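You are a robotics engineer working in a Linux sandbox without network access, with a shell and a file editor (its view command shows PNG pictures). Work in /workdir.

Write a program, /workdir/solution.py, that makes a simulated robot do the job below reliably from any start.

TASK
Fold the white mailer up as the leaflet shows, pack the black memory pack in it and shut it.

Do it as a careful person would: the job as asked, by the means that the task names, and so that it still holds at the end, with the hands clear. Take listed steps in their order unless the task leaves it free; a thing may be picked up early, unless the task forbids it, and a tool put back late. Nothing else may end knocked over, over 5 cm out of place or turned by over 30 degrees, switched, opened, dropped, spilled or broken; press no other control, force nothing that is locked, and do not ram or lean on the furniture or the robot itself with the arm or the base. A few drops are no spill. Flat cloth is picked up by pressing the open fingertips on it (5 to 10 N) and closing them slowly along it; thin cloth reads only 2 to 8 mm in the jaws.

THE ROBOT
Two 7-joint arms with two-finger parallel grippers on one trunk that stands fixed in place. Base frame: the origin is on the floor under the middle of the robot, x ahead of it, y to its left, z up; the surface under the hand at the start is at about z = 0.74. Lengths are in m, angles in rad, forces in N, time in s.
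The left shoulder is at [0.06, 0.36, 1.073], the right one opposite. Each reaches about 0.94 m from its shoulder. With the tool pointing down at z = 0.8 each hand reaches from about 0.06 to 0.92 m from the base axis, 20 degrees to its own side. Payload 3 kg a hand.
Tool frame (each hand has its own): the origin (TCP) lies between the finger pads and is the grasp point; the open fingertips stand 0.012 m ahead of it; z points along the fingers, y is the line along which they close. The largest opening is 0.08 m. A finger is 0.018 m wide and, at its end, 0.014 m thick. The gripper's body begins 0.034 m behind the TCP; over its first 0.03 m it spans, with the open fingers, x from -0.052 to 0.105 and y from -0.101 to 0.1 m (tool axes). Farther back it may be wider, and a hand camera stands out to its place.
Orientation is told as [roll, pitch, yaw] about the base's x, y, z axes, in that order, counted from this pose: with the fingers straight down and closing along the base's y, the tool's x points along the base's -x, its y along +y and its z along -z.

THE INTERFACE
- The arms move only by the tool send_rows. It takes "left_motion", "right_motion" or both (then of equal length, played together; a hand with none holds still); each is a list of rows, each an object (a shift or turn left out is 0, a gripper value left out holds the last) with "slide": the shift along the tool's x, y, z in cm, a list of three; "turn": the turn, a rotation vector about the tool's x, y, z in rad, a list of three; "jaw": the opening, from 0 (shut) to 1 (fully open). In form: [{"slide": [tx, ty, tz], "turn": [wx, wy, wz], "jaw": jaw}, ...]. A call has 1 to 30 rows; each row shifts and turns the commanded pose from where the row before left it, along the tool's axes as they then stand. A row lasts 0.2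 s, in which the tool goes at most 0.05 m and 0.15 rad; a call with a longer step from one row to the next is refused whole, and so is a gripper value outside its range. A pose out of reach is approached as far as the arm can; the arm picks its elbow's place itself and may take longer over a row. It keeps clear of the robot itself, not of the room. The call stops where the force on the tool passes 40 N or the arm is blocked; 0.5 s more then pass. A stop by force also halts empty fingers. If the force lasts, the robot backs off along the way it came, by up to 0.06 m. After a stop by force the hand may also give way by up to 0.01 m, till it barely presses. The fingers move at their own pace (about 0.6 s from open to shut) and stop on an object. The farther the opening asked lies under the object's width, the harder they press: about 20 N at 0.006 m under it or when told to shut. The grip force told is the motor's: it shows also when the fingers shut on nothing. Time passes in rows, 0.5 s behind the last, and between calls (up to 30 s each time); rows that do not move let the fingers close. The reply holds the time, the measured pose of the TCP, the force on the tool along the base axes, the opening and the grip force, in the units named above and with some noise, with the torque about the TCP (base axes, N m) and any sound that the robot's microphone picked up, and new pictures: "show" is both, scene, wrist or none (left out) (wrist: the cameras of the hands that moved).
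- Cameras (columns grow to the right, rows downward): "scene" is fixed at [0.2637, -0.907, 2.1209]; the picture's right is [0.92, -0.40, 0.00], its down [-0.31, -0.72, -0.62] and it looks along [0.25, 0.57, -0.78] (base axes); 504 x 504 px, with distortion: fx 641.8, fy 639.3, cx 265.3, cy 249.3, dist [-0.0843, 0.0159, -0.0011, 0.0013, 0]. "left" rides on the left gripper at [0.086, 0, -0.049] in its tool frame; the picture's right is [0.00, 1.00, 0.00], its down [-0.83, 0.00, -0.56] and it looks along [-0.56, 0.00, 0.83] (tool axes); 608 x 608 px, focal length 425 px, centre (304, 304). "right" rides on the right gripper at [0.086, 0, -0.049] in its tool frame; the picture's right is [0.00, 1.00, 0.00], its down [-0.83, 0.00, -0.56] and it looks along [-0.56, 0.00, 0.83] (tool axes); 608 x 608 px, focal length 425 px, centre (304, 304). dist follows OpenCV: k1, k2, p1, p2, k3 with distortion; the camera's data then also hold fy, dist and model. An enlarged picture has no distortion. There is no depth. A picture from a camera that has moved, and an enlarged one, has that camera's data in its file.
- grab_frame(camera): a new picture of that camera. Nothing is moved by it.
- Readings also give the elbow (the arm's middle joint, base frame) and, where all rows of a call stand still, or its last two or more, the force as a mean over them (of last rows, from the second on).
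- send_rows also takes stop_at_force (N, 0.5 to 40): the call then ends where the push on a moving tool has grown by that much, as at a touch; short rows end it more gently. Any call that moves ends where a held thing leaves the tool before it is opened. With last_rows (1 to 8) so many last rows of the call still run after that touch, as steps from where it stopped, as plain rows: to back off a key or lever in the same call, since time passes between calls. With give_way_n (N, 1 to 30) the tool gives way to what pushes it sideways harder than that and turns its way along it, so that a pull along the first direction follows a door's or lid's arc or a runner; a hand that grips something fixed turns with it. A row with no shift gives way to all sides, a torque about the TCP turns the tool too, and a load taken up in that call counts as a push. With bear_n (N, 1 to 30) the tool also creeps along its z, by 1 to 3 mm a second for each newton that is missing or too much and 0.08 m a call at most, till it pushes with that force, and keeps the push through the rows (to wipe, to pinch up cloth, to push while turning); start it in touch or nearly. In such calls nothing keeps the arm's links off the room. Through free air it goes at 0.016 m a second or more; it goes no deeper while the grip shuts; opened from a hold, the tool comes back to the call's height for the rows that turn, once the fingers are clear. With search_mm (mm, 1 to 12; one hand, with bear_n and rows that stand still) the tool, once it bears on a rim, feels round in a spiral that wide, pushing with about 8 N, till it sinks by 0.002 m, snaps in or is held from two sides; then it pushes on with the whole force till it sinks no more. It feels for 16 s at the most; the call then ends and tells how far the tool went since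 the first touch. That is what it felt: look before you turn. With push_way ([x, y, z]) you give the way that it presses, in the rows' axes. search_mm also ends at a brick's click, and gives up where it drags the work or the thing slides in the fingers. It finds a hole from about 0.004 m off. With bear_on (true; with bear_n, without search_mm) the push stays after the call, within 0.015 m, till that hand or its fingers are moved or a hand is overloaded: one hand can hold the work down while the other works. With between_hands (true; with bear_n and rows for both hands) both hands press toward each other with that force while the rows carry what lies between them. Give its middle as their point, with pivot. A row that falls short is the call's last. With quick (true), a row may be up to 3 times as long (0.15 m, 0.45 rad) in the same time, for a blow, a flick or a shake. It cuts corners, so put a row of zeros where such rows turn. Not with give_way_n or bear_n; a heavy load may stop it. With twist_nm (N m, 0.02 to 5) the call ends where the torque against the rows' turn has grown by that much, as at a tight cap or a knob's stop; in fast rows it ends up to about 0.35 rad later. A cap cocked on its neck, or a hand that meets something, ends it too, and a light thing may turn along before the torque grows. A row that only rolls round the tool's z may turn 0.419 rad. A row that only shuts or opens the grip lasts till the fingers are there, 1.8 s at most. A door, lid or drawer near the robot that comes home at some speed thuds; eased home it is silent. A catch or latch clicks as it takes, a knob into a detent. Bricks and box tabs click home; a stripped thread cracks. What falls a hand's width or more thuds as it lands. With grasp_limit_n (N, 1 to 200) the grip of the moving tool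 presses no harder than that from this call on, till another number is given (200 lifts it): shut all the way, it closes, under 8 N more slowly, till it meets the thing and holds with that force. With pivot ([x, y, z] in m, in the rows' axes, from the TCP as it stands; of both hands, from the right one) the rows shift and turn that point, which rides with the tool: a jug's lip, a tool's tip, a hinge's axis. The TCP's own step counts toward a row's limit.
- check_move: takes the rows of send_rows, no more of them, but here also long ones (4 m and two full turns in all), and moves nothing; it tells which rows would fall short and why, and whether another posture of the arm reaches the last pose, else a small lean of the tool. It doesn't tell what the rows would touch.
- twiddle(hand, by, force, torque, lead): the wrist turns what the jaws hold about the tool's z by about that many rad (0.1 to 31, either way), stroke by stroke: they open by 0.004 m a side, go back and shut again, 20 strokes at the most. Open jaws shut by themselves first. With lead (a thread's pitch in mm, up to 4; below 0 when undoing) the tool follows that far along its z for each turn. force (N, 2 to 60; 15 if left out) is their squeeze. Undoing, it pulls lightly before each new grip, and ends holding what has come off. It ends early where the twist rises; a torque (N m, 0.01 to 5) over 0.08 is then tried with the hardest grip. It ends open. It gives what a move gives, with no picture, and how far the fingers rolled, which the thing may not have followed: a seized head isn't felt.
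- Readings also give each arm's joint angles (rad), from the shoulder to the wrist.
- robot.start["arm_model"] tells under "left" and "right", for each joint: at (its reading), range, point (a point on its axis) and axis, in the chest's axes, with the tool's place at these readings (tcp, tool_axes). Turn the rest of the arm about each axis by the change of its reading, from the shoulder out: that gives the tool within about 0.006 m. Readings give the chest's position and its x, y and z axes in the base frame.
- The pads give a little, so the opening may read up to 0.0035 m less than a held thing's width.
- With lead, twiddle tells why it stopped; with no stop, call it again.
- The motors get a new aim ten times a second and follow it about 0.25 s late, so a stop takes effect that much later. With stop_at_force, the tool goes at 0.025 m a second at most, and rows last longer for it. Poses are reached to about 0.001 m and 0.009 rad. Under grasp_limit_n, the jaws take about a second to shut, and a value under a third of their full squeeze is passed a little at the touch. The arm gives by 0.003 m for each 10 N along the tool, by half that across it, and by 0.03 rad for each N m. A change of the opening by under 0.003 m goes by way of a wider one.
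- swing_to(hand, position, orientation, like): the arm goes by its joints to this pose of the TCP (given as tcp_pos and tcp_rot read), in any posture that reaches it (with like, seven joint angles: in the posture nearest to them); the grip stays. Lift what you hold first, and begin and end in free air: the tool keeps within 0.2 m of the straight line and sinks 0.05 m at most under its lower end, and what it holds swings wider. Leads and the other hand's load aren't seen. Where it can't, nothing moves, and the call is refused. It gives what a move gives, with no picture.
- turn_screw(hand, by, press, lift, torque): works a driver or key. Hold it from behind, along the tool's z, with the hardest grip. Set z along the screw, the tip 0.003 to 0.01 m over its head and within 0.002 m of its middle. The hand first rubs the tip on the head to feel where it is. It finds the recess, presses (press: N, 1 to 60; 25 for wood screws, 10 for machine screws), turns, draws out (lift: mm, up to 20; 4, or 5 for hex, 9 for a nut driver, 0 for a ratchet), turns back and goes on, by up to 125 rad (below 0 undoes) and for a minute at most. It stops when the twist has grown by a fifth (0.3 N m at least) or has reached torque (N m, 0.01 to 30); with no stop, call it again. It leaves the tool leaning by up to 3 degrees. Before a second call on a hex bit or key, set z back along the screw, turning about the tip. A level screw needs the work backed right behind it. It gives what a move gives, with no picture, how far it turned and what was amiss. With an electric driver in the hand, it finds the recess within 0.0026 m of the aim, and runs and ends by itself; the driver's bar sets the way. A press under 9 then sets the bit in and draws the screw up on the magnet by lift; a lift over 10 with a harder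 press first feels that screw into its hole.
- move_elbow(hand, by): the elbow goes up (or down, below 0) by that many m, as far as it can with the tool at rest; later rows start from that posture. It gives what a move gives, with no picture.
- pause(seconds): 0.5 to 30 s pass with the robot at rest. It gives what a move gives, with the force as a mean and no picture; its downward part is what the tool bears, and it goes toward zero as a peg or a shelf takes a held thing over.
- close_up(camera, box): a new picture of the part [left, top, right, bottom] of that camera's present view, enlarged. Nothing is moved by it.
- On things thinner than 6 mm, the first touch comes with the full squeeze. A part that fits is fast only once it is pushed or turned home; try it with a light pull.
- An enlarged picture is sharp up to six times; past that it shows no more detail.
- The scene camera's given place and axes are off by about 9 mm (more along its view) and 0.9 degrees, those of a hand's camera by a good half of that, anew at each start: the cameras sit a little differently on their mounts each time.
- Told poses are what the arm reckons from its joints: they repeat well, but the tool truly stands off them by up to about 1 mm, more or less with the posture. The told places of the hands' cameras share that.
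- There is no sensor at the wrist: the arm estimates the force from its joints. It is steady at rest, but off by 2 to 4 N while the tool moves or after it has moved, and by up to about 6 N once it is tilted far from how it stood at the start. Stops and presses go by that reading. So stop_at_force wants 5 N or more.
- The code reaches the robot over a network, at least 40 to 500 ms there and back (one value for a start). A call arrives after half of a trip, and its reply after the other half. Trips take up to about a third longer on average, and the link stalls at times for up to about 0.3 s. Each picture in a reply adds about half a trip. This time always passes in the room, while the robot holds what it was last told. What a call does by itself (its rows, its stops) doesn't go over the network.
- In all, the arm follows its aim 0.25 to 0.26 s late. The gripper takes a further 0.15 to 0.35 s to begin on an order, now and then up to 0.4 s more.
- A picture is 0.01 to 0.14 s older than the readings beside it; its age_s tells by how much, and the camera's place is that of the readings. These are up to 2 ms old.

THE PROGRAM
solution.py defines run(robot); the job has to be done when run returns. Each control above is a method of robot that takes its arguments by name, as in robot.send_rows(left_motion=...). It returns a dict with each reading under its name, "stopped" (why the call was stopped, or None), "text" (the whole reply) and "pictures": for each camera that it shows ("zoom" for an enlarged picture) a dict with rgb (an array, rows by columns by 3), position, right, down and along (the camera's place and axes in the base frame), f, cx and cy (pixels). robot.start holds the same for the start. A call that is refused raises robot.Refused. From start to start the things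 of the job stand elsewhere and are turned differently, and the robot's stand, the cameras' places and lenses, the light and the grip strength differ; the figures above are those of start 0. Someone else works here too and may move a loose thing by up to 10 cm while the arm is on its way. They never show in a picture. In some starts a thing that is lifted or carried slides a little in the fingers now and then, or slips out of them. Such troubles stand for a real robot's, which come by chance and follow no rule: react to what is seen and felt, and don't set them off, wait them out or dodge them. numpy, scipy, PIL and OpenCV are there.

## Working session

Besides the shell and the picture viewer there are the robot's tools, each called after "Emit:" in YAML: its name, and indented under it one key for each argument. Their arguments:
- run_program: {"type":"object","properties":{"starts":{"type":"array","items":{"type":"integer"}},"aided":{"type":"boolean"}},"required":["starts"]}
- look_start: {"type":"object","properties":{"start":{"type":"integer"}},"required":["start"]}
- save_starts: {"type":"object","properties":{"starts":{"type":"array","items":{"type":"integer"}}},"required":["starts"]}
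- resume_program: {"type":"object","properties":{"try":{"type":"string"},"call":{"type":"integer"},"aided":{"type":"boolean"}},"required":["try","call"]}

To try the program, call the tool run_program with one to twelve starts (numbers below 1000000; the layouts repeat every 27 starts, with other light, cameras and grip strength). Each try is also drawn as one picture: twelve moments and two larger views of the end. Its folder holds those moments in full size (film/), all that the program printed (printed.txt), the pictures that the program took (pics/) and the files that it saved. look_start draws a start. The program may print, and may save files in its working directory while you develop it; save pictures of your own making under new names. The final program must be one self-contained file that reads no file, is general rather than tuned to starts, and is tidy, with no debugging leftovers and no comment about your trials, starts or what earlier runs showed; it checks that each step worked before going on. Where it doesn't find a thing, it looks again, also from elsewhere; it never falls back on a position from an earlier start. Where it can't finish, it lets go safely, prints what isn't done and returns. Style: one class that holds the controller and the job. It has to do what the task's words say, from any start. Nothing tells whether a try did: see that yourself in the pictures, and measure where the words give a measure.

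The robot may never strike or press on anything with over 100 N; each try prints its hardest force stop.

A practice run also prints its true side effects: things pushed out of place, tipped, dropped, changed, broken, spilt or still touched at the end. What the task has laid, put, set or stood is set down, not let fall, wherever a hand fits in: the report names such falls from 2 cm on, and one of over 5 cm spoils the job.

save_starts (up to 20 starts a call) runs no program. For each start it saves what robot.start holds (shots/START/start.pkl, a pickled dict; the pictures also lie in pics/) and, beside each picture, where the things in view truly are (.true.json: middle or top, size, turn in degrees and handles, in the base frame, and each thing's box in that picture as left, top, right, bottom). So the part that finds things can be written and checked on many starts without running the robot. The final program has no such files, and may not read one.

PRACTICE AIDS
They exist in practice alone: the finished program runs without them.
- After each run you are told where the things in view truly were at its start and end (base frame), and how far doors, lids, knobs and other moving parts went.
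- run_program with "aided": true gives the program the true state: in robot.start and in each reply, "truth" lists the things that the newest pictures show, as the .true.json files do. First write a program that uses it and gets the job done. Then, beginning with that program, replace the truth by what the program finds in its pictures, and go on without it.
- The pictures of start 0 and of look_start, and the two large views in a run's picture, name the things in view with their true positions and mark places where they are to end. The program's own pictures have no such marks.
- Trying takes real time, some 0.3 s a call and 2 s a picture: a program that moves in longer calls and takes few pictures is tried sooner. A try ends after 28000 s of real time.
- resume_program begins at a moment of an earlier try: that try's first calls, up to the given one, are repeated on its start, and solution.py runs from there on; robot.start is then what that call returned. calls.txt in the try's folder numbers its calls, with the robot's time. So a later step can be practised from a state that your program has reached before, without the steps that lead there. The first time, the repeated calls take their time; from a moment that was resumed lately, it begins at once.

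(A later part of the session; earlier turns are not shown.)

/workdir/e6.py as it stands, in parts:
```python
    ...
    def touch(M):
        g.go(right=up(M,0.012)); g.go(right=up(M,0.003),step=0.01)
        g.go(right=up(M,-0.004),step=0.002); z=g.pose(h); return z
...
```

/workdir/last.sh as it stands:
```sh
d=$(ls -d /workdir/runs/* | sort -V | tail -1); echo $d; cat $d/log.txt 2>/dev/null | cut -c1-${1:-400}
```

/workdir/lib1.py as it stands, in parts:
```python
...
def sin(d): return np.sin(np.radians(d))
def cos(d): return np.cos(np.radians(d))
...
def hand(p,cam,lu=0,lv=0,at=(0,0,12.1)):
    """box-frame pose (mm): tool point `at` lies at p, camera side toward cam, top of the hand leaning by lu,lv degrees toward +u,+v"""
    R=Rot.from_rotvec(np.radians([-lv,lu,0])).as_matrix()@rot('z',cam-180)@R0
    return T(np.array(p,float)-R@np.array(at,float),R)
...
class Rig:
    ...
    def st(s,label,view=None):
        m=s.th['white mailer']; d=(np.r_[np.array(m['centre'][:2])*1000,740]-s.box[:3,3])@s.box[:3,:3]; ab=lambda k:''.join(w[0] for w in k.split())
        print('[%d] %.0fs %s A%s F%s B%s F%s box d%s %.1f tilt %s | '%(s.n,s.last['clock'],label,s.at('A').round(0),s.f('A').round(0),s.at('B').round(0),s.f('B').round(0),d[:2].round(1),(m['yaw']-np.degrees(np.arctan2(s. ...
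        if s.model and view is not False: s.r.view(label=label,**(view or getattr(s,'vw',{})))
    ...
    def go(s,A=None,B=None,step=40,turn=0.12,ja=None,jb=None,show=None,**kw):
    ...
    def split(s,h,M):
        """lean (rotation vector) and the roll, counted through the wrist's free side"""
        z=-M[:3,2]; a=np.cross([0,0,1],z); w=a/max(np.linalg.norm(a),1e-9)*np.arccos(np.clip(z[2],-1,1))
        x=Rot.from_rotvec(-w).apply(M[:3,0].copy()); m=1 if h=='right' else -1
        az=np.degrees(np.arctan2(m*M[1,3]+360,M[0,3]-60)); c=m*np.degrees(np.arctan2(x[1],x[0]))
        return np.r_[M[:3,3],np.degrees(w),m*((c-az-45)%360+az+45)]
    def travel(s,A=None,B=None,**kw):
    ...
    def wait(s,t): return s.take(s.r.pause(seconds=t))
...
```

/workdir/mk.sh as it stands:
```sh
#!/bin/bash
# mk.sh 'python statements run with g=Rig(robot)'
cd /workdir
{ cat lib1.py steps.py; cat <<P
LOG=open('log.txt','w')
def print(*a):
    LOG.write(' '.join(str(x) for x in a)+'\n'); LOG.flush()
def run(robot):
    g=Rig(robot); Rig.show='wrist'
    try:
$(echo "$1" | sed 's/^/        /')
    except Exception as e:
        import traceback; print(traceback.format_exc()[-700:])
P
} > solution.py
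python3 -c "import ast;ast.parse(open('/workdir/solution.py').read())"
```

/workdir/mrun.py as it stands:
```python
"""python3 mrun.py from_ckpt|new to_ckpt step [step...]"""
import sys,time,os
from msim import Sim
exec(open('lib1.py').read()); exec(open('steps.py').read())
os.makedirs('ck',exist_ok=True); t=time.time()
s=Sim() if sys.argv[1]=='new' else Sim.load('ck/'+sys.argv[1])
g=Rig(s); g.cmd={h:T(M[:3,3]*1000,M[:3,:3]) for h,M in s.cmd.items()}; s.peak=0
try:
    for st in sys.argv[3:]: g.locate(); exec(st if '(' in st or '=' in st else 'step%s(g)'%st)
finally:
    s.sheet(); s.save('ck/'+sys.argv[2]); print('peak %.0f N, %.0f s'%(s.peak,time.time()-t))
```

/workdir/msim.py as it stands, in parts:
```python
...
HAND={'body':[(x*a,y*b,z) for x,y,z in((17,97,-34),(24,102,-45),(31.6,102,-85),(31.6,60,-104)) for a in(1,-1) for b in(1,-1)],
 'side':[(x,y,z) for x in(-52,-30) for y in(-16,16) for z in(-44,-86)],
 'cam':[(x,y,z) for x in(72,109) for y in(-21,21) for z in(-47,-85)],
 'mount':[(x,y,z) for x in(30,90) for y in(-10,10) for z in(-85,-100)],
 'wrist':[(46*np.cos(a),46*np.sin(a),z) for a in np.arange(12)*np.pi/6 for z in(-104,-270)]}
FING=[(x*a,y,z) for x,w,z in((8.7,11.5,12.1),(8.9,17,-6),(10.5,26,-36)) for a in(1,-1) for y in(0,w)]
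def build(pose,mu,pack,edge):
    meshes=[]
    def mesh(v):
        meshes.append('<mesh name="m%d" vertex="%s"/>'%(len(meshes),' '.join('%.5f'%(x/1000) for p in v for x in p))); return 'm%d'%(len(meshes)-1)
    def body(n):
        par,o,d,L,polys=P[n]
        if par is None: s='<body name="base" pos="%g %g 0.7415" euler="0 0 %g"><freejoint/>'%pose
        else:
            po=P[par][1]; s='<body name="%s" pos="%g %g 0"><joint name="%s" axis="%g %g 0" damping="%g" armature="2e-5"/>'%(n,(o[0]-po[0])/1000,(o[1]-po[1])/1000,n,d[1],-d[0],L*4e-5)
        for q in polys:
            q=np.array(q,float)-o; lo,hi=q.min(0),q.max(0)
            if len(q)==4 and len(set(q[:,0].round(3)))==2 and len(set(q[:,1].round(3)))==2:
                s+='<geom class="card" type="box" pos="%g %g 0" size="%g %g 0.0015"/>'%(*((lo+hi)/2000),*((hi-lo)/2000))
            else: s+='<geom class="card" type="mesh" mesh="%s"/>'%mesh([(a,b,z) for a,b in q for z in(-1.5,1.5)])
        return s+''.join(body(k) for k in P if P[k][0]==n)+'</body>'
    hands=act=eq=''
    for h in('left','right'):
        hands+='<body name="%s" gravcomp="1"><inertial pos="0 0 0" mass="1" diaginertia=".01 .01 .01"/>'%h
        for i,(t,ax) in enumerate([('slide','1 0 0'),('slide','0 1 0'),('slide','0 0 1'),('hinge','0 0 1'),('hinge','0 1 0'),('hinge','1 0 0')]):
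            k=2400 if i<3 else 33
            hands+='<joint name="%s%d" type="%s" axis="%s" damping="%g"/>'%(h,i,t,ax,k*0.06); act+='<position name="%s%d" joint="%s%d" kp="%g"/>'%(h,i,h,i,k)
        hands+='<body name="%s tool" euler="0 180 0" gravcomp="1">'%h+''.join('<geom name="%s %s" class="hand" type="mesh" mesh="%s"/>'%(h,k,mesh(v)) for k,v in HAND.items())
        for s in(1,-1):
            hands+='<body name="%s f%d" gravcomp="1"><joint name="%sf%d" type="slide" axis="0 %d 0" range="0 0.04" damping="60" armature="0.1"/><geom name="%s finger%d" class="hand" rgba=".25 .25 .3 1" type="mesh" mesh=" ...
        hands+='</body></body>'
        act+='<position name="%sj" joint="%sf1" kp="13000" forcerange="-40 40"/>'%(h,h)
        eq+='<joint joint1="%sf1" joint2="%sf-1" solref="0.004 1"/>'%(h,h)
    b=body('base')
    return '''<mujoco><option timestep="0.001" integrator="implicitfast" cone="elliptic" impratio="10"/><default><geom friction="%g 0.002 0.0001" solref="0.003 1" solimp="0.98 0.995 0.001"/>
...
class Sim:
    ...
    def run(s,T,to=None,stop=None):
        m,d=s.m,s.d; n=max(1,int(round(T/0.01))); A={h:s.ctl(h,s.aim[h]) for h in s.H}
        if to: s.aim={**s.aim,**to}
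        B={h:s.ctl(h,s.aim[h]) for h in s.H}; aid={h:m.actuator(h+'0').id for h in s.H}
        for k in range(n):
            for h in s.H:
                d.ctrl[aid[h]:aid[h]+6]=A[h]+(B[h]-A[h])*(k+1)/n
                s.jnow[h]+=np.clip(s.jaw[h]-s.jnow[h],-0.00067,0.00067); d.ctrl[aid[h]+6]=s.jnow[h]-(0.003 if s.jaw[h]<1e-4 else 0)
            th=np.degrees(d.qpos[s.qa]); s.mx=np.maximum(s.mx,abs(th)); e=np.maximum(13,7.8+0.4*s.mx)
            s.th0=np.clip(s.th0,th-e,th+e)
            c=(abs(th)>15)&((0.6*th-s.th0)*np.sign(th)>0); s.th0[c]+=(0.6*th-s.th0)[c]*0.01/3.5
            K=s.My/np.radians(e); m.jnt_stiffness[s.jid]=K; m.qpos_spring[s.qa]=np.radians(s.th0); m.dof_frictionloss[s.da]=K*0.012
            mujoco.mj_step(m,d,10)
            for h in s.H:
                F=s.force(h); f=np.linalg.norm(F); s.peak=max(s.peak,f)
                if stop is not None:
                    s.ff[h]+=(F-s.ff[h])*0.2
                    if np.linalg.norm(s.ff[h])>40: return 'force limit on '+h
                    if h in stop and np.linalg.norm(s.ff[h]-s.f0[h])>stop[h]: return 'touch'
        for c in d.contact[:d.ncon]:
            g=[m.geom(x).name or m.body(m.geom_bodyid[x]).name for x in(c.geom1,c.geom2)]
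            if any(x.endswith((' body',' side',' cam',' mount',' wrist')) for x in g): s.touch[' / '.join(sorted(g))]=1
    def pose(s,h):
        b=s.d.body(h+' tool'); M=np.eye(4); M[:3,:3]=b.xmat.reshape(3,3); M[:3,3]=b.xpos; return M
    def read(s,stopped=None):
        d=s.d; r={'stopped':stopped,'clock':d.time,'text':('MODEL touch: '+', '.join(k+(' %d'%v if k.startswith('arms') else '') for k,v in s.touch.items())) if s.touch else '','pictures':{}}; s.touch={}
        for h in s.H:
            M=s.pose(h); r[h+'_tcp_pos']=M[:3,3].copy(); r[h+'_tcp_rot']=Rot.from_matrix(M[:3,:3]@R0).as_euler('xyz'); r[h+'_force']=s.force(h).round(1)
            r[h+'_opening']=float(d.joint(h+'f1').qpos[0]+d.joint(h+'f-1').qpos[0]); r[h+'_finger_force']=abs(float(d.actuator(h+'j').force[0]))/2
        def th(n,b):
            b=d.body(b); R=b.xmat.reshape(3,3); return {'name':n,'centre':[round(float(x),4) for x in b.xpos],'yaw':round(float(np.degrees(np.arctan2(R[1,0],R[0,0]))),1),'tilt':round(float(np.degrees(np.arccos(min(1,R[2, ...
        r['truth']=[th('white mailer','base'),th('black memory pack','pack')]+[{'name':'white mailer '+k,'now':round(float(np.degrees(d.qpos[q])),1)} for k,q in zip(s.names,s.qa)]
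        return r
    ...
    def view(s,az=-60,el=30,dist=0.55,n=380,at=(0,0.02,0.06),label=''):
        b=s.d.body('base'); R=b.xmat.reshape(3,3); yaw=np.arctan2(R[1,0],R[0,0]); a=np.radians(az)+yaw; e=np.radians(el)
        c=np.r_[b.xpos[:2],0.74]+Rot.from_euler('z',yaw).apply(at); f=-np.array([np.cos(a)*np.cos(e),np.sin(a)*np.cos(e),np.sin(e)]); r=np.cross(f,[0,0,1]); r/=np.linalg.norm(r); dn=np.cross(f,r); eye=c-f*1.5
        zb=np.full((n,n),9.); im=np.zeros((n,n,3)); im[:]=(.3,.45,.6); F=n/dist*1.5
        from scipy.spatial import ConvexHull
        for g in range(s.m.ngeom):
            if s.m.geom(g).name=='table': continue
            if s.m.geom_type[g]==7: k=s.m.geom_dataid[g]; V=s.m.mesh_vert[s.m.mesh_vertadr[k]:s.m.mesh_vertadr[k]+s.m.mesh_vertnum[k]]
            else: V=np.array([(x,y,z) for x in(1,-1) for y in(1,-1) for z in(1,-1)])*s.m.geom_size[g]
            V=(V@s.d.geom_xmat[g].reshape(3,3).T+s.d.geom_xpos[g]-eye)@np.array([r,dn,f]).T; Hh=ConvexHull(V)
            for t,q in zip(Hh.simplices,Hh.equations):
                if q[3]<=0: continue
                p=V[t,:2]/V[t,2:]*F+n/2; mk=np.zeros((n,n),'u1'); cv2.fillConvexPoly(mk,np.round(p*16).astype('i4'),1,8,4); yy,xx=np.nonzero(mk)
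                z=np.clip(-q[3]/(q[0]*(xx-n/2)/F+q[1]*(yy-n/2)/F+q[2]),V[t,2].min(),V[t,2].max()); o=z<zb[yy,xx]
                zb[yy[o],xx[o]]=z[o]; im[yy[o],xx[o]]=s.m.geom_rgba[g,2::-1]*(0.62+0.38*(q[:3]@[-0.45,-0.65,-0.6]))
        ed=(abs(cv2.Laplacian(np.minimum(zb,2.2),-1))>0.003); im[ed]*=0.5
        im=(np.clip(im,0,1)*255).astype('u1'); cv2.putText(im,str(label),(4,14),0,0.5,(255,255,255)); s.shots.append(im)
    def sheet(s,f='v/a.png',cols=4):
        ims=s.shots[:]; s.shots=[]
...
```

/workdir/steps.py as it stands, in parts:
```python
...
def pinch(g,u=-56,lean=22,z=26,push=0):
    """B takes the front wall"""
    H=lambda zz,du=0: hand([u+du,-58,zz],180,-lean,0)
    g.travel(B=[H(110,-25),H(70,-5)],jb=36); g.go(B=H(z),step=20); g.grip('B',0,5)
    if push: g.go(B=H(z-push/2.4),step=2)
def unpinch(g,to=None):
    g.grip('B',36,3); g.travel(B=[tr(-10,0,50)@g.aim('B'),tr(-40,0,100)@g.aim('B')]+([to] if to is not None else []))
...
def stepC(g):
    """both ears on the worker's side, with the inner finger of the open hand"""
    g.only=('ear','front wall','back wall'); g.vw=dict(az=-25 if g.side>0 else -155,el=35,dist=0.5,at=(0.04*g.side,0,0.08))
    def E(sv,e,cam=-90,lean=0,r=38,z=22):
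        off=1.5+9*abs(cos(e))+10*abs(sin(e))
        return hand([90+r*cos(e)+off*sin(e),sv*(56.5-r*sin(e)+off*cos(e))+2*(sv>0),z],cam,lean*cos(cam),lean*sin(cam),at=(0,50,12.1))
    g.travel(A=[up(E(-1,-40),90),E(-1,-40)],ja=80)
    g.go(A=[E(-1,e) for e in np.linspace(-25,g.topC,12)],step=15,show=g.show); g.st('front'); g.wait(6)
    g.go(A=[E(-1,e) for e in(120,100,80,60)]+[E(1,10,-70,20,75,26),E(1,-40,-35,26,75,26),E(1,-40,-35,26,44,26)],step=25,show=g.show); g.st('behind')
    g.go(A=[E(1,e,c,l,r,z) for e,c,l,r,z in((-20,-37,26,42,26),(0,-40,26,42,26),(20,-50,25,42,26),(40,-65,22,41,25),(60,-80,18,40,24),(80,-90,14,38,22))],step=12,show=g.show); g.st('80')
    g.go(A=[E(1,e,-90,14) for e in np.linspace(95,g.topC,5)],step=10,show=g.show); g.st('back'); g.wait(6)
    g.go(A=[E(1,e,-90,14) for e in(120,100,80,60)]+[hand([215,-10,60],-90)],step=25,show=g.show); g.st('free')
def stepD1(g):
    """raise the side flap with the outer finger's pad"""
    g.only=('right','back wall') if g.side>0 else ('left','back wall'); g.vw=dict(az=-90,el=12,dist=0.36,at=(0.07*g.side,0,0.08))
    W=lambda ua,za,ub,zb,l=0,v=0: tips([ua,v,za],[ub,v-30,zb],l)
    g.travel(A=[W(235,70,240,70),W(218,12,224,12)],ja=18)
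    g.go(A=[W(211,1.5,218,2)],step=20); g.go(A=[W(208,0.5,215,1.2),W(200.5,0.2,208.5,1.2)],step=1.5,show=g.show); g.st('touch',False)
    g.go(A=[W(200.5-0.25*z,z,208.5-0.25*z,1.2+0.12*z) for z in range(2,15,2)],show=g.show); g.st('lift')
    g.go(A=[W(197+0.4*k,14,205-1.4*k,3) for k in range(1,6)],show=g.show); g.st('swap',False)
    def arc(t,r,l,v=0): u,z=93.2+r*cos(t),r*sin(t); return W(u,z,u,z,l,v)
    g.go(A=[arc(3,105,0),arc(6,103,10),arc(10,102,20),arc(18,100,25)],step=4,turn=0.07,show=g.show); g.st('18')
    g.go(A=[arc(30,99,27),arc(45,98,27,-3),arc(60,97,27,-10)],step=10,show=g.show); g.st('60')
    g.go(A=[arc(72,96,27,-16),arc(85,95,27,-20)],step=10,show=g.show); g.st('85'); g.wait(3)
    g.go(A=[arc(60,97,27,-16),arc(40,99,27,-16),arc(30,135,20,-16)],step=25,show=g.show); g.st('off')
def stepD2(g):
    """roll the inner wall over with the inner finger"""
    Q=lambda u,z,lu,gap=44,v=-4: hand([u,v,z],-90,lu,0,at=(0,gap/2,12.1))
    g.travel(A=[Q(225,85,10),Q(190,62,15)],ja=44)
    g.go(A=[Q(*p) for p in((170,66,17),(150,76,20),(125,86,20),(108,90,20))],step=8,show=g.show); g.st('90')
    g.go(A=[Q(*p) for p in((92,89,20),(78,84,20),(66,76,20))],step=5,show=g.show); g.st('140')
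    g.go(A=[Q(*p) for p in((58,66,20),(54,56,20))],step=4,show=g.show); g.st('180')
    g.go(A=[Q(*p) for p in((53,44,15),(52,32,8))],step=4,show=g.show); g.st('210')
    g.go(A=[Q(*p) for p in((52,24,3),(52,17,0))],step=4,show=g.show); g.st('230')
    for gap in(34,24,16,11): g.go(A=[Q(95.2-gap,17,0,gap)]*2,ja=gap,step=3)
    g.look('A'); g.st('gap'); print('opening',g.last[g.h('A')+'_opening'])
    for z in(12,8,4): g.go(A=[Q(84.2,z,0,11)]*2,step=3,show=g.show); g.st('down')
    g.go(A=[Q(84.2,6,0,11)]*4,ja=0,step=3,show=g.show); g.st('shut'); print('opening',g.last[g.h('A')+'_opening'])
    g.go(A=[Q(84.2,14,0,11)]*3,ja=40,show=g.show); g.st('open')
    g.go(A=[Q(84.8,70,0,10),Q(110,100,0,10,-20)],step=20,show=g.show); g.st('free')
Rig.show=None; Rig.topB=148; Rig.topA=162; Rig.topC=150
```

```bash
cd /workdir; ./last.sh 500
```

```text
/workdir/runs/031_start26
clock: 257.6
left_tcp_pos: [0.5131, -0.1299, 0.7757]
left_tcp_rot: [0.009, -0.389, -1.574]
left_force: [-0.3, 2.8, 8.5]
left_moment: [0.04, -0.16, 0.08]
left_opening: 0.0028
left_finger_force: 25.5
left_joint angles: [0.424, 0.792, 0.389, 1.913, 0.105, 0.223, -1.002]
left_elbow: [0.301, 0.217, 1.2409]
right_tcp_pos: [0.5486, -0.3035, 0.8525]
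right_tcp_rot: [0.004, 0.0, 0.002]
right_force: [-1.0, 0.4, 0.0]
right_moment: [-0.11, -0.19, 0.0]
right_opening: 0.04
right_finger_force: 0.0
right_joint angles: [0.14, 0.232, -0.024, 2.428, 0.019, 0.482, 0.098]
right_elbow: [0.212, -0.341, 1.362]
right joints allow a turn about the tool's z of: [2.094, -4.538]
chest position: [0.0, 0.0, 1.073]
chest axes: [[1.0, 0.0, 0.0001], [0.0, 1.0, 0.0], [-0.0001, 0.0, 1.0]]
['stopped', 'text', 'clock', 'left_tcp_pos', 'left_tcp_rot', 'left_force', 'left_moment', 'left_opening', 'left_finger_force', 'left_joint angles', 'left_elbow', 'right_tcp_pos', 'right_tcp_rot', 'right_force', 'right_moment', 'right_opening', 'right_finger_force', 'right_joint angles', 'right_elbow', "right joints allow a turn about the tool's z of", 'chest position', 'chest axes', 'truth', 'pictures', 'arm_model']
[1] 258s now A[114. -21. 100.] F[-0. -1.  0.] B[-55. -57.  25.] F[-3. -0.  8.] box d[0. 0.] 0.0 tilt 0 | rbe 90 rfe 90 riw 102 row 90 rwt 78
   [3] heard: click, click
[3] 262s press 56 A[90. -3. 57.] F[ 1. -0.  5.] B[-54. -57.  24.] F[-1.  0.  8.] box d[ 1. -0.] 0.0 tilt 0 | rbe 90 rfe 90 riw 98 row 90 rwt 81
    nt angles: [0.175, 0.386, -0.014, 2.346, 0.01, 0.407, 0.161] | right_elbow: [0.252, -0.327, 1.335] | right joints allow a turn about the tool's z of: [2.618, -4.538] | chest position: [-0.0001, 0.0001, 1.073] | chest axes: [[1.0, 0.0, 0.0002], [0.0, 1.0, -0.0001], [-0.0002, 0.0001, 1.0]] | heard: click, click
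[4] 264s press 54 A[89. -3. 57.] F[ 0. -3.  9.] B[-54. -57.  24.] F[0. 1. 7.] box d[ 1. -0.] 0.0 tilt 0 | rbe 90 rfe 90 riw 98 row 90 rwt 81
    ce: 18.4 | right_joint angles: [0.175, 0.386, -0.012, 2.344, 0.01, 0.408, 0.159] | right_elbow: [0.2531, -0.327, 1.3349] | right joints allow a turn about the tool's z of: [2.618, -4.538] | chest position: [-0.0002, 0.0001, 1.073] | chest axes: [[1.0, 0.0, 0.0003], [0.0, 1.0, -0.0001], [-0.0003, 0.0001, 1.0]]
[5] 266s press 52 A[89. -3. 57.] F[ 1. -5. 13.] B[-54. -57.  24.] F[-0.  0.  8.] box d[ 1. -0.] 0.0 tilt 0 | rbe 90 rfe 90 riw 98 row 90 rwt 81
    ce: 19.3 | right_joint angles: [0.175, 0.387, -0.012, 2.344, 0.01, 0.408, 0.159] | right_elbow: [0.2529, -0.3272, 1.334] | right joints allow a turn about the tool's z of: [2.618, -4.538] | chest position: [-0.0003, 0.0001, 1.073] | chest axes: [[1.0, 0.0, 0.0004], [0.0, 1.0, -0.0001], [-0.0004, 0.0001, 1.0]]
[6] 267s press 50 A[89. -3. 57.] F[ 1. -5. 16.] B[-54. -57.  24.] F[-1.  0.  8.] box d[ 1. -0.] 0.0 tilt 0 | rbe 90 rfe 90 riw 95 row 90 rwt 86
    e: 19.0 | right_joint angles: [0.173, 0.389, -0.012, 2.344, 0.012, 0.403, 0.159] | right_elbow: [0.2529, -0.3272, 1.334] | right joints allow a turn about the tool's z of: [2.618, -4.538] | chest position: [-0.0004, 0.0002, 1.073] | chest axes: [[1.0, 0.0, 0.0005], [0.0, 1.0, -0.0002], [-0.0005, 0.0002, 1.0]]
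[7] 269s press 48 A[89. -3. 56.] F[ 1. -7. 22.] B[-54. -57.  24.] F[1. 1. 8.] box d[ 1. -0.] 0.0 tilt 0 | rbe 90 rfe 90 riw 92 row 90 rwt 88
    e: 18.4 | right_joint angles: [0.175, 0.389, -0.012, 2.344, 0.01, 0.403, 0.159] | right_elbow: [0.2539, -0.3268, 1.334] | right joints allow a turn about the tool's z of: [2.618, -4.538] | chest position: [-0.0005, 0.0002, 1.0728] | chest axes: [[1.0, 0.0, 0.0006], [0.0, 1.0, -0.0002], [-0.0006, 0.0002, 1.0]]
[8] 270s press 46 A[89. -3. 56.] F[ 1. -7. 24.] B[-54. -57.  24.] F[-0.  1.  7.] box d[ 1. -0.] 0.0 tilt 0 | rbe 90 rfe 90 riw 91 row 90 rwt 89
    e: 19.5 | right_joint angles: [0.175, 0.391, -0.012, 2.342, 0.01, 0.401, 0.159] | right_elbow: [0.2539, -0.3268, 1.334] | right joints allow a turn about the tool's z of: [2.618, -4.538] | chest position: [-0.0006, 0.0002, 1.0728] | chest axes: [[1.0, 0.0, 0.0007], [0.0, 1.0, -0.0002], [-0.0007, 0.0002, 1.0]]
[9] 272s press 44 A[88. -3. 56.] F[ 2. -8. 28.] B[-54. -57.  24.] F[-1. -0.  8.] box d[0. 0.] 0.0 tilt 0 | rbe 90 rfe 90 riw 89 row 90 rwt 91
    : 19.0 | right_joint angles: [0.176, 0.391, -0.012, 2.342, 0.009, 0.401, 0.161] | right_elbow: [0.2539, -0.3268, 1.334] | right joints allow a turn about the tool's z of: [2.618, -4.538] | chest position: [-0.0007, 0.0003, 1.0728] | chest axes: [[1.0, 0.0, 0.0008], [0.0, 1.0, -0.0003], [-0.0008, 0.0003, 1.0]]
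[10] 274s free A[89. -4. 89.] F[ 2.  0. -1.] B[-54. -57.  24.] F[-1.  0.  9.] box d[ 1. -0.] 0.0 tilt 0 | rbe 89 rfe 90 riw 89 row 89 rwt 90
```

```bash
cd /workdir; python3 - <<'E'
s=open('steps.py').read()
s=s.replace("""    g.go(A=[Q(84.8,70,0,10),Q(110,100,0,10,-20)],step=20,show=g.show); g.st('free')
""","""    g.go(A=Q(84.8,66,0,10),step=20); g.st('free')
def stepD3(g):
    P=lambda z,v=-4: hand([89.5,v,z],-90,0,0)
    g.go(A=[P(66)]*3,ja=0); g.go(A=[P(58),P(44)],step=2.5,show=g.show); g.st('pressed')
    g.go(A=[P(60),P(90),hand([130,-30,110],-90,10)],step=30,show=g.show); g.st('free')
def swap(g):
    \"\"\"the worker takes the front wall over\"\"\"
    unpinch(g,hand([-210,-60,130],-135,-10,0)); g.side=-g.side; pinch(g)
""")
s=s.replace("E(1,-40,-35,26,75,26),E(1,-40,-35,26,44,26)]","E(1,-46,-35,26,78,26),E(1,-48,-35,26,46,26)]")
open('steps.py','w').write(s)
E
tail -2 runs/031_start26/calls.txt
./mk.sh "g.look('scene'); g.locate(); g.travel(A=hand([200,-60,130],-135,10,0)); swap(g); g.look('scene'); g.locate(); g.st('swapped')
g.go(B=up(g.aim('B'),-3),step=2); stepC(g); g.go(B=up(g.aim('B'),-3),step=2); Rig.show=None; stepD1(g); Rig.show='wrist'; stepD2(g); stepD3(g); g.look('scene'); g.only=('',); g.st('end')"
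```

```text
105 272.2 s send_rows
106 274.1 s send_rows
```

Emit:
resume_program:
  try: "031_start26"
  call: 106
  aided: true

```text
start 26: the program ran to its end; ended at 404 s after 49 calls; force stops 0; side effects: mailer front is still touched; picture: runs/032_start26/film.png
truly, at the start (base frame, m): white mailer middle [0.594, -0.12, 0.741], turned -178.0 degrees; black memory pack middle [0.563, 0.139, 0.753], turned 50.0 degrees; white mailer inside top [0.594, -0.124, 0.743], turned -178.0 degrees; microswitch middle [0.545, 0.227, 0.745], turned -97.0 degrees; white mailer right back ear middle [0.482, -0.206, 0.741], turned to 0.0 degrees (shut 90.0, open 0.0); microswitch middle [0.596, 0.227, 0.745], turned -93.0 degrees; white mailer right lid wing middle [0.499, -0.289, 0.741], turned to 0.0 degrees (shut 90.0, open 0.0); microswitch middle [0.544, 0.296, 0.745], turned -86.0 degrees; white mailer back wall middle [0.597, -0.203, 0.741], turned to -0.0 degrees (shut 90.0, open 0.0); white mailer lid middle [0.6, -0.284, 0.741], turned to -0.0 degrees (shut 90.0, open 0.0); white mailer right outer wall middle [0.474, -0.124, 0.741], turned to -0.0 degrees (shut 90.0, open 0.0); microswitch middle [0.596, 0.296, 0.745], turned -81.0 degrees; steel stick middle [0.663, 0.286, 0.784], turned -90.0 degrees; white mailer right wall top middle [0.444, -0.126, 0.741], turned to -0.0 degrees (shut 90.0, open 0.0); white dust washer middle [0.663, 0.212, 0.746], turned 90.0 degrees; white mailer right inner wall middle [0.415, -0.127, 0.741], turned to -0.0 degrees (shut 90.0, open 0.0)
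truly, at the end (base frame, m): white mailer middle [0.57, -0.191, 0.742], turned -90.0 degrees; white mailer inside top [0.574, -0.191, 0.743], turned -90.0 degrees; white mailer front wall middle [0.514, -0.191, 0.768], turned to 90.0 degrees (shut 90.0, open 0.0); white mailer right outer wall middle [0.57, -0.285, 0.768], turned to 89.4 degrees (shut 90.0, open 0.0); white mailer right wall top middle [0.57, -0.282, 0.795], turned to 90.0 degrees (shut 90.0, open 0.0); white mailer left lid wing middle [0.622, -0.103, 0.853], turned to 68.1 degrees (shut 90.0, open 0.0); white mailer left front ear middle [0.539, -0.1, 0.767], turned to 87.4 degrees (shut 90.0, open 0.0); white mailer left back ear middle [0.608, -0.092, 0.769], turned to 66.6 degrees (shut 90.0, open 0.0); white mailer left outer wall middle [0.571, -0.071, 0.742], turned to 0.1 degrees (shut 90.0, open 0.0); white mailer left wall top middle [0.572, -0.042, 0.742], turned to -0.4 degrees (shut 90.0, open 0.0); white mailer left inner wall middle [0.572, -0.013, 0.748], turned to 14.1 degrees (shut 90.0, open 0.0); white mailer back wall middle [0.63, -0.192, 0.768], turned to 84.2 degrees (shut 90.0, open 0.0); white mailer right lid wing middle [0.638, -0.293, 0.85], turned to 0.4 degrees (shut 90.0, open 0.0); white mailer lid middle [0.639, -0.192, 0.849], turned to -1.4 degrees (shut 90.0, open 0.0); white mailer tuck flap middle [0.648, -0.192, 0.926], turned to 0.7 degrees (shut 90.0, open 0.0); grey cloth tray middle [0.49, -0.642, 0.753], turned -90.0 degrees
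truly, parts that move: white mailer right back ear turns from 90 (shut) to 0 (open) degrees: 0 at the start, 0 to 90 on the way, 89.4 at the end; white mailer right lid wing turns from 90 (shut) to 0 (open) degrees: 0 at the start, 0 to 0.5 on the way, 0.4 at the end; white mailer back wall turns from 90 (shut) to 0 (open) degrees: -0 at the start, -0 to 91.5 on the way, 84.2 at the end; white mailer lid turns from 90 (shut) to 0 (open) degrees: -0 at the start, -2.2 to 1.2 on the way, -1.4 at the end; white mailer right outer wall turns from 90 (shut) to 0 (open) degrees: -0 at the start, -0 to 90.5 on the way, 89.4 at the end; white mailer right wall top turns from 90 (shut) to 0 (open) degrees: -0 at the start, -0 to 91.4 on the way, 90 at the end; white mailer right inner wall turns from 90 (shut) to 0 (open) degrees: -0 at the start, -0 to 101.6 on the way, 89.3 at the end; white mailer left front ear turns from 90 (shut) to 0 (open) degrees: -9.6 at the start, -9.6 to 153.6 on the way, 87.4 at the end
```

```bash
cd /workdir; ./last.sh 300
```

```text
/workdir/runs/032_start26
[8] 293s swapped A[209. -58. 126.] F[ 0. -0. -1.] B[-57. -56.  27.] F[ 1. -1. -2.] box d[0. 0.] 0.0 tilt 0 | bw 86 fw 89 lfe -10 rbe 89 rfe 90 riw 89 row 89 rwt 90
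[11] 301s front A[115. -27.  17.] F[2. 1. 0.] B[-57. -55.  27.] F[ 1. -1.  7.] box d[1. 1.] 0.0 tilt 0 | bw 86 fw 90 lbe -17 lfe 154 rfe 90
[13] 313s behind A[142. 144.  20.] F[6. 0. 1.] B[-59. -54.  27.] F[-1. -1.  7.] box d[6. 5.] -3.0 tilt 0 | bw 87 fw 90 rfe 90
[14] 317s 80 A[161.  22.  18.] F[ 2. -1.  0.] B[-58. -55.  26.] F[-1. -1.  7.] box d[2. 1.] 0.0 tilt 0 | bw 92 fw 90 lbe 74 rfe 90
[15] 320s back A[117.  26.  17.] F[7. 0. 3.] B[-60. -54.  27.] F[-2.  1.  7.] box d[10.  9.] -6.0 tilt 0 | bw 90 fw 90 lbe 114 lfe 96 rfe 90
[17] 329s free A[216. -11.  56.] F[ 0. -0.  0.] B[-58. -55.  26.] F[-2. -3.  8.] box d[2. 2.] -1.0 tilt 0 | bw 90 fw 90 lbe 67 rfe 90
[21] 339s touch A[217. -12.   1.] F[12. -1. 12.] B[-58. -55.  27.] F[-2. -3. 14.] box d[2. 2.] 0.0 tilt 0 | bw 90 lbe 67 llw 20
[22] 341s lift A[215. -13.   8.] F[15. -1. 12.] B[-58. -55.  26.] F[-0. -3. 14.] box d[2. 1.] 0.0 tilt 0 | bw 90 lbe 67 liw 2 llw 20 low 5 lwt 3
[23] 343s swap A[214. -16.   8.] F[16. -1. 10.] B[-58. -55.  26.] F[-1. -2. 13.] box d[2. 1.] 0.0 tilt 0 | bw 90 lbe 67 liw 1 llw 20
[24] 348s 18 A[202. -14.  25.] F[15. -0.  5.] B[-62. -54.  26.] F[-8. -2. 14.] box d[6. 2.] 0.0 tilt 0 | bw 90 lbe 67 liw 16 llw 20 lwt 13
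[25] 350s 60 A[149. -26.  75.] F[ 1. -1.  0.] B[-60. -54.  26.] F[-4. -1. 13.] box d[3. 1.] 0.0 tilt 0 | bw 90 lbe 67 liw 14 llw 20 lwt -1
[26] 353s 85 A[110. -36.  86.] F[ 3. -1. -1.] B[-59. -54.  26.] F[-3. -1. 13.] box d[4. 3.] -1.0 tilt 0 | bw 90 lbe 67 liw 14 llw 28 lwt -1
[28] 359s off A[218. -32.  61.] F[ 0. -2. -2.] B[-59. -54.  26.] F[-2. -1. 13.] box d[4. 3.] -1.0 tilt 0 | bw 90 lbe 67 liw 14 llw 20 lwt -1
[30] 366s 90 A[129.  -5.  78.] F[ 1. -1. -0.] B[-59. -54.  26.] F[-1. -2. 15.] box d[3. 3.] 0.0 tilt 0 | bw 90 lbe 67 lfe 90 liw 14 llw 20 lwt -1
[31] 370s 140 A[87. -5. 64.] F[ 4. -0.  0.] B[-59. -54.  26.] F[-0.  0. 13.] box d[5. 5.] -2.0 tilt 0 | bw 84 lbe 67 lfe 90 liw 14 llw 71 lwt -1
[32] 372s 180 A[75. -5. 43.] F[ 2. -1.  1.] B[-59. -54.  26.] F[-0. -0. 13.] box d[4. 5.] -2.0 tilt 0 | bw 84 lbe 67 lfe 90 liw 14 llw 88 lwt -1
[33] 375s 210 A[75. -5. 24.] F[ 3. -2.  3.] B[-59. -54.  26.] F[-0. -1. 13.] box d[4. 5.] -2.0 tilt 0 | bw 84 lbe 67 lfe 90 liw 14 llw 114 lwt -1
[34] 377s 230 A[75. -5. 12.] F[ 2. -2. -0.] B[-59. -54.  26.] F[-1.  0. 12.] box d[4. 5.] -2.0 tilt 0 | bw 84 lbe 67 lfe 90 liw 14 llw 129 lwt -1
[39] 384s gap A[90. -5. 12.] F[ 2. -2. -1.] B[-59. -54.  26.] F[-1.  0. 14.] box d[4. 4.] -2.0 tilt 0 | bw 84 lbe 67 lfe 89 liw 14 llw 99 lwt -1
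opening 0.0112
[40] 387s down A[90. -5.  7.] F[ 2. -1.  0.] B[-59. -54.  26.] F[-1. -0. 16.] box d[4. 4.] -2.0 tilt 0 | bw 84 lbe 67 lfe 89 liw 14 llw 99 lwt -1
[41] 388s down A[90. -6.  4.] F[ 2. -1.  2.] B[-59. -54.  26.] F[-1. -0. 15.] box d[4. 4.] -2.0 tilt 0 | bw 84 lbe 67 lfe 89 liw 14 llw 99 lwt -1
[42] 390s down A[90. -5.  3.] F[ 4. -5.  9.] B[-59. -54.  26.] F[-2. -0. 13.] box d[4. 4.] -2.0 tilt 0 | bw 84 lbe 67 lfe 89 liw 14 llw 100 lwt -1
[43] 392s shut A[88. -5.  3.] F[ 1. -2.  5.] B[-59. -54.  26.] F[-1.  0. 12.] box d[4. 4.] -2.0 tilt 0 | bw 84 lbe 67 lfe 87 liw 14 llw 102
opening 0.0028
[44] 394s open A[90. -5.  9.] F[ 2. -2. -1.] B[-58. -54.  26.] F[-0. -2. 13.] box d[3. 4.] -1.0 tilt 0 | bw 84 lbe 67 lfe 87 liw 14 llw 103
[45] 396s free A[90. -5. 61.] F[ 2. -1. -1.] B[-58. -55.  26.] F[-2. -1. 14.] box d[3. 3.] -1.0 tilt 0 | bw 84 lbe 67 lfe 87 liw 14 llw 102
[47] 401s pressed A[89. -4. 44.] F[ 1. -1.  8.] B[-58. -54.  26.] F[-1.  1. 13.] box d[3. 3.] -1.0 tilt 0 | bw 84 lbe 67 lfe 89 liw 14 llw 105
[48] 403s free A[130. -31. 105.] F[ 1. -0. -1.] B[-58. -54.  26.] F[-2. -2. 12.] box d[2. 3.] -1.0 tilt 0 | bw 84 lbe 67 lfe 87 liw 14 llw 68
[49] 403s end A[130. -31. 105.] F[ 1. -0. -1.] B[-58. -54.  26.] F[-2. -2. 12.] box d[2. 2.] 0.0 tilt 0 | bw 84 fw 90 lbe 67 lfe 87 liw 14 llw 68 l -1 rfe 90 riw 89 row 89 rwt 90
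```

View /workdir/runs/032_start26/film.png

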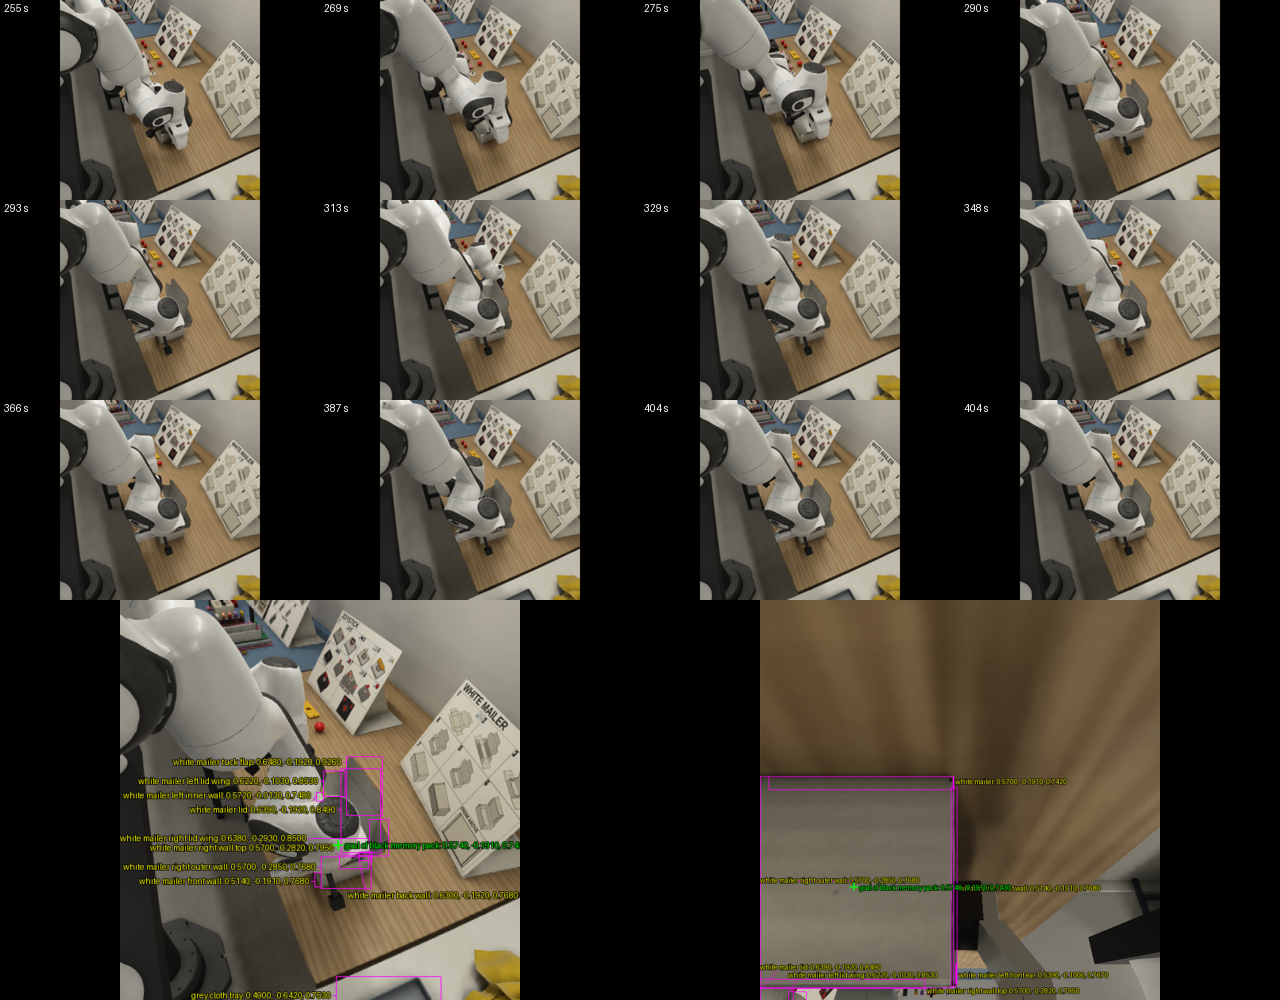

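```bash
cd /workdir; python3 - <<'E'
s=open('msim.py').read()
s=s.replace("""    def pose(s,h):
        b=s.d.body(h+' tool')""","""        s.near()
    def near(s):
        m,d=s.m,s.d
        if not hasattr(s,'pairs'):
            hg=[g for g in range(m.ngeom) if m.geom(g).name.startswith(('left ','right '))]; cg=[g for g in range(m.ngeom) if m.geom_contype[g]==1]
            nm=lambda g:m.geom(g).name or ''.join(w[0] for w in m.body(m.geom_bodyid[g]).name.split())
            s.pairs=[(a,b,m.geom(a).name[0]+m.geom(a).name.split()[1]+'/'+nm(b)) for a in hg for b in cg if 'finger' not in m.geom(a).name]+[(a,b,'hands') for a in hg for b in hg if m.geom(a).name[0]=='l' and m.geom(b).name[0]=='r']
        for a,b,k in s.pairs:
            if m.geom(b).name!='table' and np.linalg.norm(d.geom_xpos[a]-d.geom_xpos[b])>m.geom_rbound[a]+m.geom_rbound[b]+0.01: continue
            x=mujoco.mj_geomDistance(m,d,a,b,0.02,None)*1000
            if x<getattr(s,'warn',7): s.touch['~'+k]=min(s.touch.get('~'+k,99),x)
    def set(s,stiff=(),**ang):
        for i,n in enumerate(s.names):
            k=''.join(w[0] for w in n.split())
            if k in ang: s.d.qpos[s.qa[i]]=np.radians(ang[k]); s.th0[i]=ang[k]; s.mx[i]=abs(ang[k])/0.6
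            if k in stiff: s.My[i]*=12
        mujoco.mj_forward(s.m,s.d); s.run(0.3)
    def pose(s,h):
        b=s.d.body(h+' tool')""")
s=s.replace("""k+(' %d'%v if k.startswith('arms') else '')""","""k+(' %d'%v if k.startswith(('arms','~')) else '')""")
s=s.replace("""            if any(x.endswith((' body',' side',' cam',' mount',' wrist')) for x in g): s.touch[' / '.join(sorted(g))]=1
""","""            if any('finger' in x for x in g) and getattr(s,'fing',0): s.touch['/'.join(''.join(w[0] for w in x.split())+x[-2:].strip('abcdefghijklmnopqrstuvwxyz') for x in sorted(g))]=1
""")
open('msim.py','w').write(s)
s=open('steps.py').read()
a=s.index("    g.go(A=[E(-1,e) for e in(120,100,80,60)]"); b=s.index("def stepD1")
s=s[:a]+"""    K=lambda u,v,cam,lean=32,z=24: hand([u,v,z],cam,lean*cos(cam),lean*sin(cam),at=(0,50,12.1))
    g.go(A=[E(-1,e) for e in(120,100,80,60)],step=25); g.travel(A=[K(170,10,-45,20),K(172,88,0),K(129,88,0)],show=g.show); g.st('behind')
    g.go(A=[K(*p) for p in((130,70,0),(132,56,0),(131,46,-10),(128,39,-35),(122,32,-60,30),(113,25,-80,28),(101,20,-90,26))],step=12,show=g.show); g.st('80')
    g.go(A=[E(1,e,-90,26) for e in np.linspace(100,g.topC,5)],step=10,show=g.show); g.st('back'); g.wait(6)
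    g.go(A=[E(1,e,-90,26) for e in(120,100,80)]+[hand([190,0,35],-90,0,-15),hand([215,-10,60],-90)],step=25,show=g.show); g.st('free')
"""+s[b:]
open('steps.py','w').write(s)
s=open('mrun.py').read()
s=s.replace("s=Sim() if sys.argv[1]=='new' else","s=eval('Sim(%s)'%sys.argv[1][3:]) if sys.argv[1].startswith('new') else")
open('mrun.py','w').write(s)
E
python3 mrun.py "new(0.57,-0.19,-90)" p "g.travel(A=hand([234,-60,160],-90),B=hand([-260,-60,160],-135))" 2>&1 | tail -3
python3 mrun.py p p2 "s.set(fw=87,bw=90,rbe=-18,lbe=-18,rfe=-10,lfe=-10)" "pinch(g)" "g.go(B=up(g.aim('B'),-3),step=2)" "s.fing=1" C 2>&1 | cut -c1-260
```

```text
peak 0 N, 1 s
   [1] MODEL touch: ~lbody/tf 0
   [3] MODEL touch: ~lcam/lfe 0, ~lbody/fw 0
   [4] MODEL touch: ~lbody/l 0
   [5] MODEL touch: fw/lf1, fw/lf-1
   [6] MODEL touch: fw/lf1, fw/lf-1, rf1/rfe, ~lbody/fw 0, ~rbody/fw 0, ~lcam/lfe 0, ~lbody/l 0
[6] 12s front A[115. -25.  22.] F[1. 1. 1.] B[-57. -56.  25.] F[-2. -0.  0.] box d[-0.8 -0.3] -0.1 tilt 0.0 | bw 90 fw 90 lbe -18 lfe -10 rbe -18 rfe 147
   [7] MODEL touch: fw/lf1, fw/lf-1, rf1/rfe, ~lbody/fw 0, ~lbody/lfe 0, ~lbody/llw 0, ~rbody/rfe 1
   [8] MODEL touch: fw/lf1, fw/lf-1, ~lbody/fw 0, ~lbody/lfe 0, ~lcam/lfe 0, ~rbody/rfe 0, rf-1/riw, ~rbody/fw 4
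   [9] MODEL touch: fw/lf1, fw/lf-1, ~lbody/fw 0, ~lbody/lfe 3, ~rbody/fw 4, ~rbody/rfe 1, rf1/riw, ~lbody/l 0, ~lcam/lfe 0
[9] 23s behind A[129. 138.  24.] F[0. 0. 0.] B[-56. -56.  23.] F[ 0. -0. -0.] box d[ 0.1 -0. ] 0.0 tilt 3.8 | bw 90 fw 88 lbe -18 lfe -10 rbe -18 rfe 87
   [10] MODEL touch: fw/lf1, fw/lf-1, rbe/rf1, ~lbody/fw 0, ~lbody/lfe 0, ~lbody/l 0, ~lbody/llw 0, ~rbody/rbe 0, ~lcam/lfe 0, ~lbody/bw 0, ~rbody/rfe 0, ~rcam/riw 3
[10] 28s 80 A[152.  20.  24.] F[0. 0. 0.] B[-57. -56.  23.] F[-1. -6. -3.] box d[-1.4  0.4] 0.3 tilt 3.6 | bw 91 fw 88 lbe -18 lfe -10 rbe 86 rfe 89
   [11] MODEL touch: fw/lf1, fw/lf-1, rbe/rf1, ~lbody/fw 0, ~lbody/lfe 3, ~rbody/rfe 0, rf1/rfe, ~lcam/lfe 0, ~rbody/rbe 0
[11] 29s back A[115.  26.  22.] F[0. 0. 0.] B[-57. -56.  23.] F[ 2. 11.  2.] box d[-2.1  1.4] 0.5 tilt 3.2 | bw 83 fw 87 lbe -18 lfe -10 rbe 134 rfe 87
   [12] MODEL touch: fw/lf1, fw/lf-1, rbe/rf1, ~lbody/fw 0, ~lbody/lfe 3, ~rbody/rfe 0
   [13] MODEL touch: fw/lf1, fw/lf-1, ~lbody/fw 0, ~lbody/lfe 0, ~lcam/lfe 0, ~rbody/rfe 0, rf1/rfe, rbe/rf1
[13] 37s free A[215. -10.  60.] F[0. 0. 0.] B[-56. -56.  23.] F[ 0. -0. -0.] box d[ 0.1 -0. ] 0.0 tilt 3.0 | bw 90 fw 88 lbe -18 lfe -10 rbe 80 rfe 87
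peak 24 N, 13 s
```

```bash
cd /workdir; python3 - <<'E'
s=open('msim.py').read()
a=s.index("    def near(s):"); b=s.index("    def set(s,")
s=s[:a]+'''    def near(s):
        d=s.d; X=[]; N=[]
        for n,q in SAMP.items():
            b=d.body(n); X.append(q@b.xmat.reshape(3,3).T+b.xpos*1000); N+=[''.join(w[0] for w in n.split())]*len(q)
        X=np.vstack(X); W={}
        for h in s.H:
            M=s.pose(h); Y=(X-M[:3,3]*1000)@M[:3,:3]; W[h]=HP@M[:3,:3].T+M[:3,3]*1000
            for k,E in HULL.items():
                D=(Y@E[:,:3].T+E[:,3]).max(1); i=D.argmin()
                if D[i]<getattr(s,'warn',7): key='~%s%s/%s'%(h[0],k,N[i]); s.touch[key]=min(s.touch.get(key,99),D[i])
            z=W[h][:,2].min()-740
            if z<5: s.touch['~%s/table'%h[0]]=min(s.touch.get('~%s/table'%h[0],99),z)
        M=s.pose('left'); Y=(W['right']-M[:3,3]*1000)@M[:3,:3]; x=min((Y@E[:,:3].T+E[:,3]).max(1).min() for E in HULL.values())
        if x<15: s.touch['~hands']=min(s.touch.get('~hands',99),x)
'''+s[b:]
s=s.replace("def build(","""from scipy.spatial import ConvexHull
HULL={k:np.unique(ConvexHull(np.array(v,float)).equations.round(5),axis=0) for k,v in HAND.items()}
def _edges(v):
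    v=np.array(v,float); return np.vstack([np.linspace(v[a],v[b],12) for t in ConvexHull(v).simplices for a,b in((t[0],t[1]),(t[1],t[2]),(t[0],t[2]))])
HP=np.unique(np.vstack([_edges(v) for v in HAND.values()]).round(0),axis=0)[::3]
def _samp(n):
    out=[]
    for q in P[n][4]:
        q=np.array(q,float)
        for a,b in zip(q,np.roll(q,1,0)): out+=list(np.linspace(a,b,int(np.linalg.norm(a-b)/5)+2))
        out+=[(x,y) for x in np.arange(q[:,0].min(),q[:,0].max(),12) for y in np.arange(q[:,1].min(),q[:,1].max(),12) if cv2.pointPolygonTest(q.astype('f4'),(x,y),False)>0]
    out=np.array(out)-P[n][1]; return np.vstack([np.c_[out,np.full(len(out),z)] for z in(-1.5,1.5)])
SAMP={n:_samp(n) for n in P if n!='base'}
def build(""",1)
open('msim.py','w').write(s)
E
python3 mrun.py "new(0.57,-0.19,-90)" p "g.travel(A=hand([234,-60,160],-90),B=hand([-260,-60,160],-135))" 2>&1 | tail -3
python3 mrun.py p p2 "s.set(fw=90,bw=90,rbe=-18,lbe=-18,rfe=-10,lfe=-10)" "pinch(g)" "g.go(B=up(g.aim('B'),-5),step=2)" "s.fing=1" C 2>&1 | cut -c1-260
```

```text
peak 0 N, 1 s
   [5] MODEL touch: fw/lf1, fw/lf-1, ~lbody/fw 6
   [6] MODEL touch: fw/lf1, fw/lf-1, ~lbody/fw 5, rf1/rfe
[6] 13s front A[115. -25.  22.] F[2. 1. 0.] B[-57. -57.  24.] F[-1. -1.  6.] box d[-0.6 -0.4] 0.0 tilt 0.0 | bw 90 fw 90 lbe -18 lfe -10 rbe -18 rfe 147
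   [7] MODEL touch: fw/lf1, fw/lf-1, rf1/rfe, ~lbody/fw 4
   [8] MODEL touch: fw/lf1, fw/lf-1, rf1/rfe, ~lbody/fw 4
   [9] MODEL touch: fw/lf1, fw/lf-1, ~lbody/fw 4
[9] 23s behind A[129. 138.  24.] F[0. 0. 0.] B[-56. -56.  22.] F[0. 0. 3.] box d[-0.4 -0.1] 0.0 tilt 0.0 | bw 90 fw 90 lbe -18 lfe -10 rbe -18 rfe 87
   [10] MODEL touch: fw/lf1, fw/lf-1, ~lbody/fw 0, rbe/rf1, ~lbody/llw 0, ~lbody/l 0, ~rbody/rfe 0, rf-1/riw
[10] 28s 80 A[152.  20.  24.] F[1. 0. 0.] B[-57. -56.  21.] F[-1. -0. -0.] box d[-0.1 -0.1] 0.0 tilt 3.5 | bw 92 fw 90 lbe -18 lfe -10 rbe 88 rfe 87
   [11] MODEL touch: fw/lf1, fw/lf-1, rf1/rfe, rbe/rf1, ~lbody/fw 0, ~rbody/rfe 0
[11] 29s back A[115.  26.  22.] F[0. 0. 0.] B[-57. -56.  21.] F[-2.  1. -0.] box d[-1.2  1.4] 0.8 tilt 3.4 | bw 84 fw 89 lbe -18 lfe -10 rbe 135 rfe 87
   [12] MODEL touch: fw/lf1, fw/lf-1, rbe/rf1, ~lbody/fw 0, ~rbody/rfe 1
   [13] MODEL touch: fw/lf1, fw/lf-1, ~lbody/fw 0, ~rbody/rfe 0, rbe/rf1
[13] 37s free A[215. -10.  60.] F[0. 0. 0.] B[-56. -56.  21.] F[ 0. -0. -0.] box d[ 2.  -0.1] 0.0 tilt 3.1 | bw 90 fw 90 lbe -18 lfe -10 rbe 81 rfe 87
peak 32 N, 12 s
```

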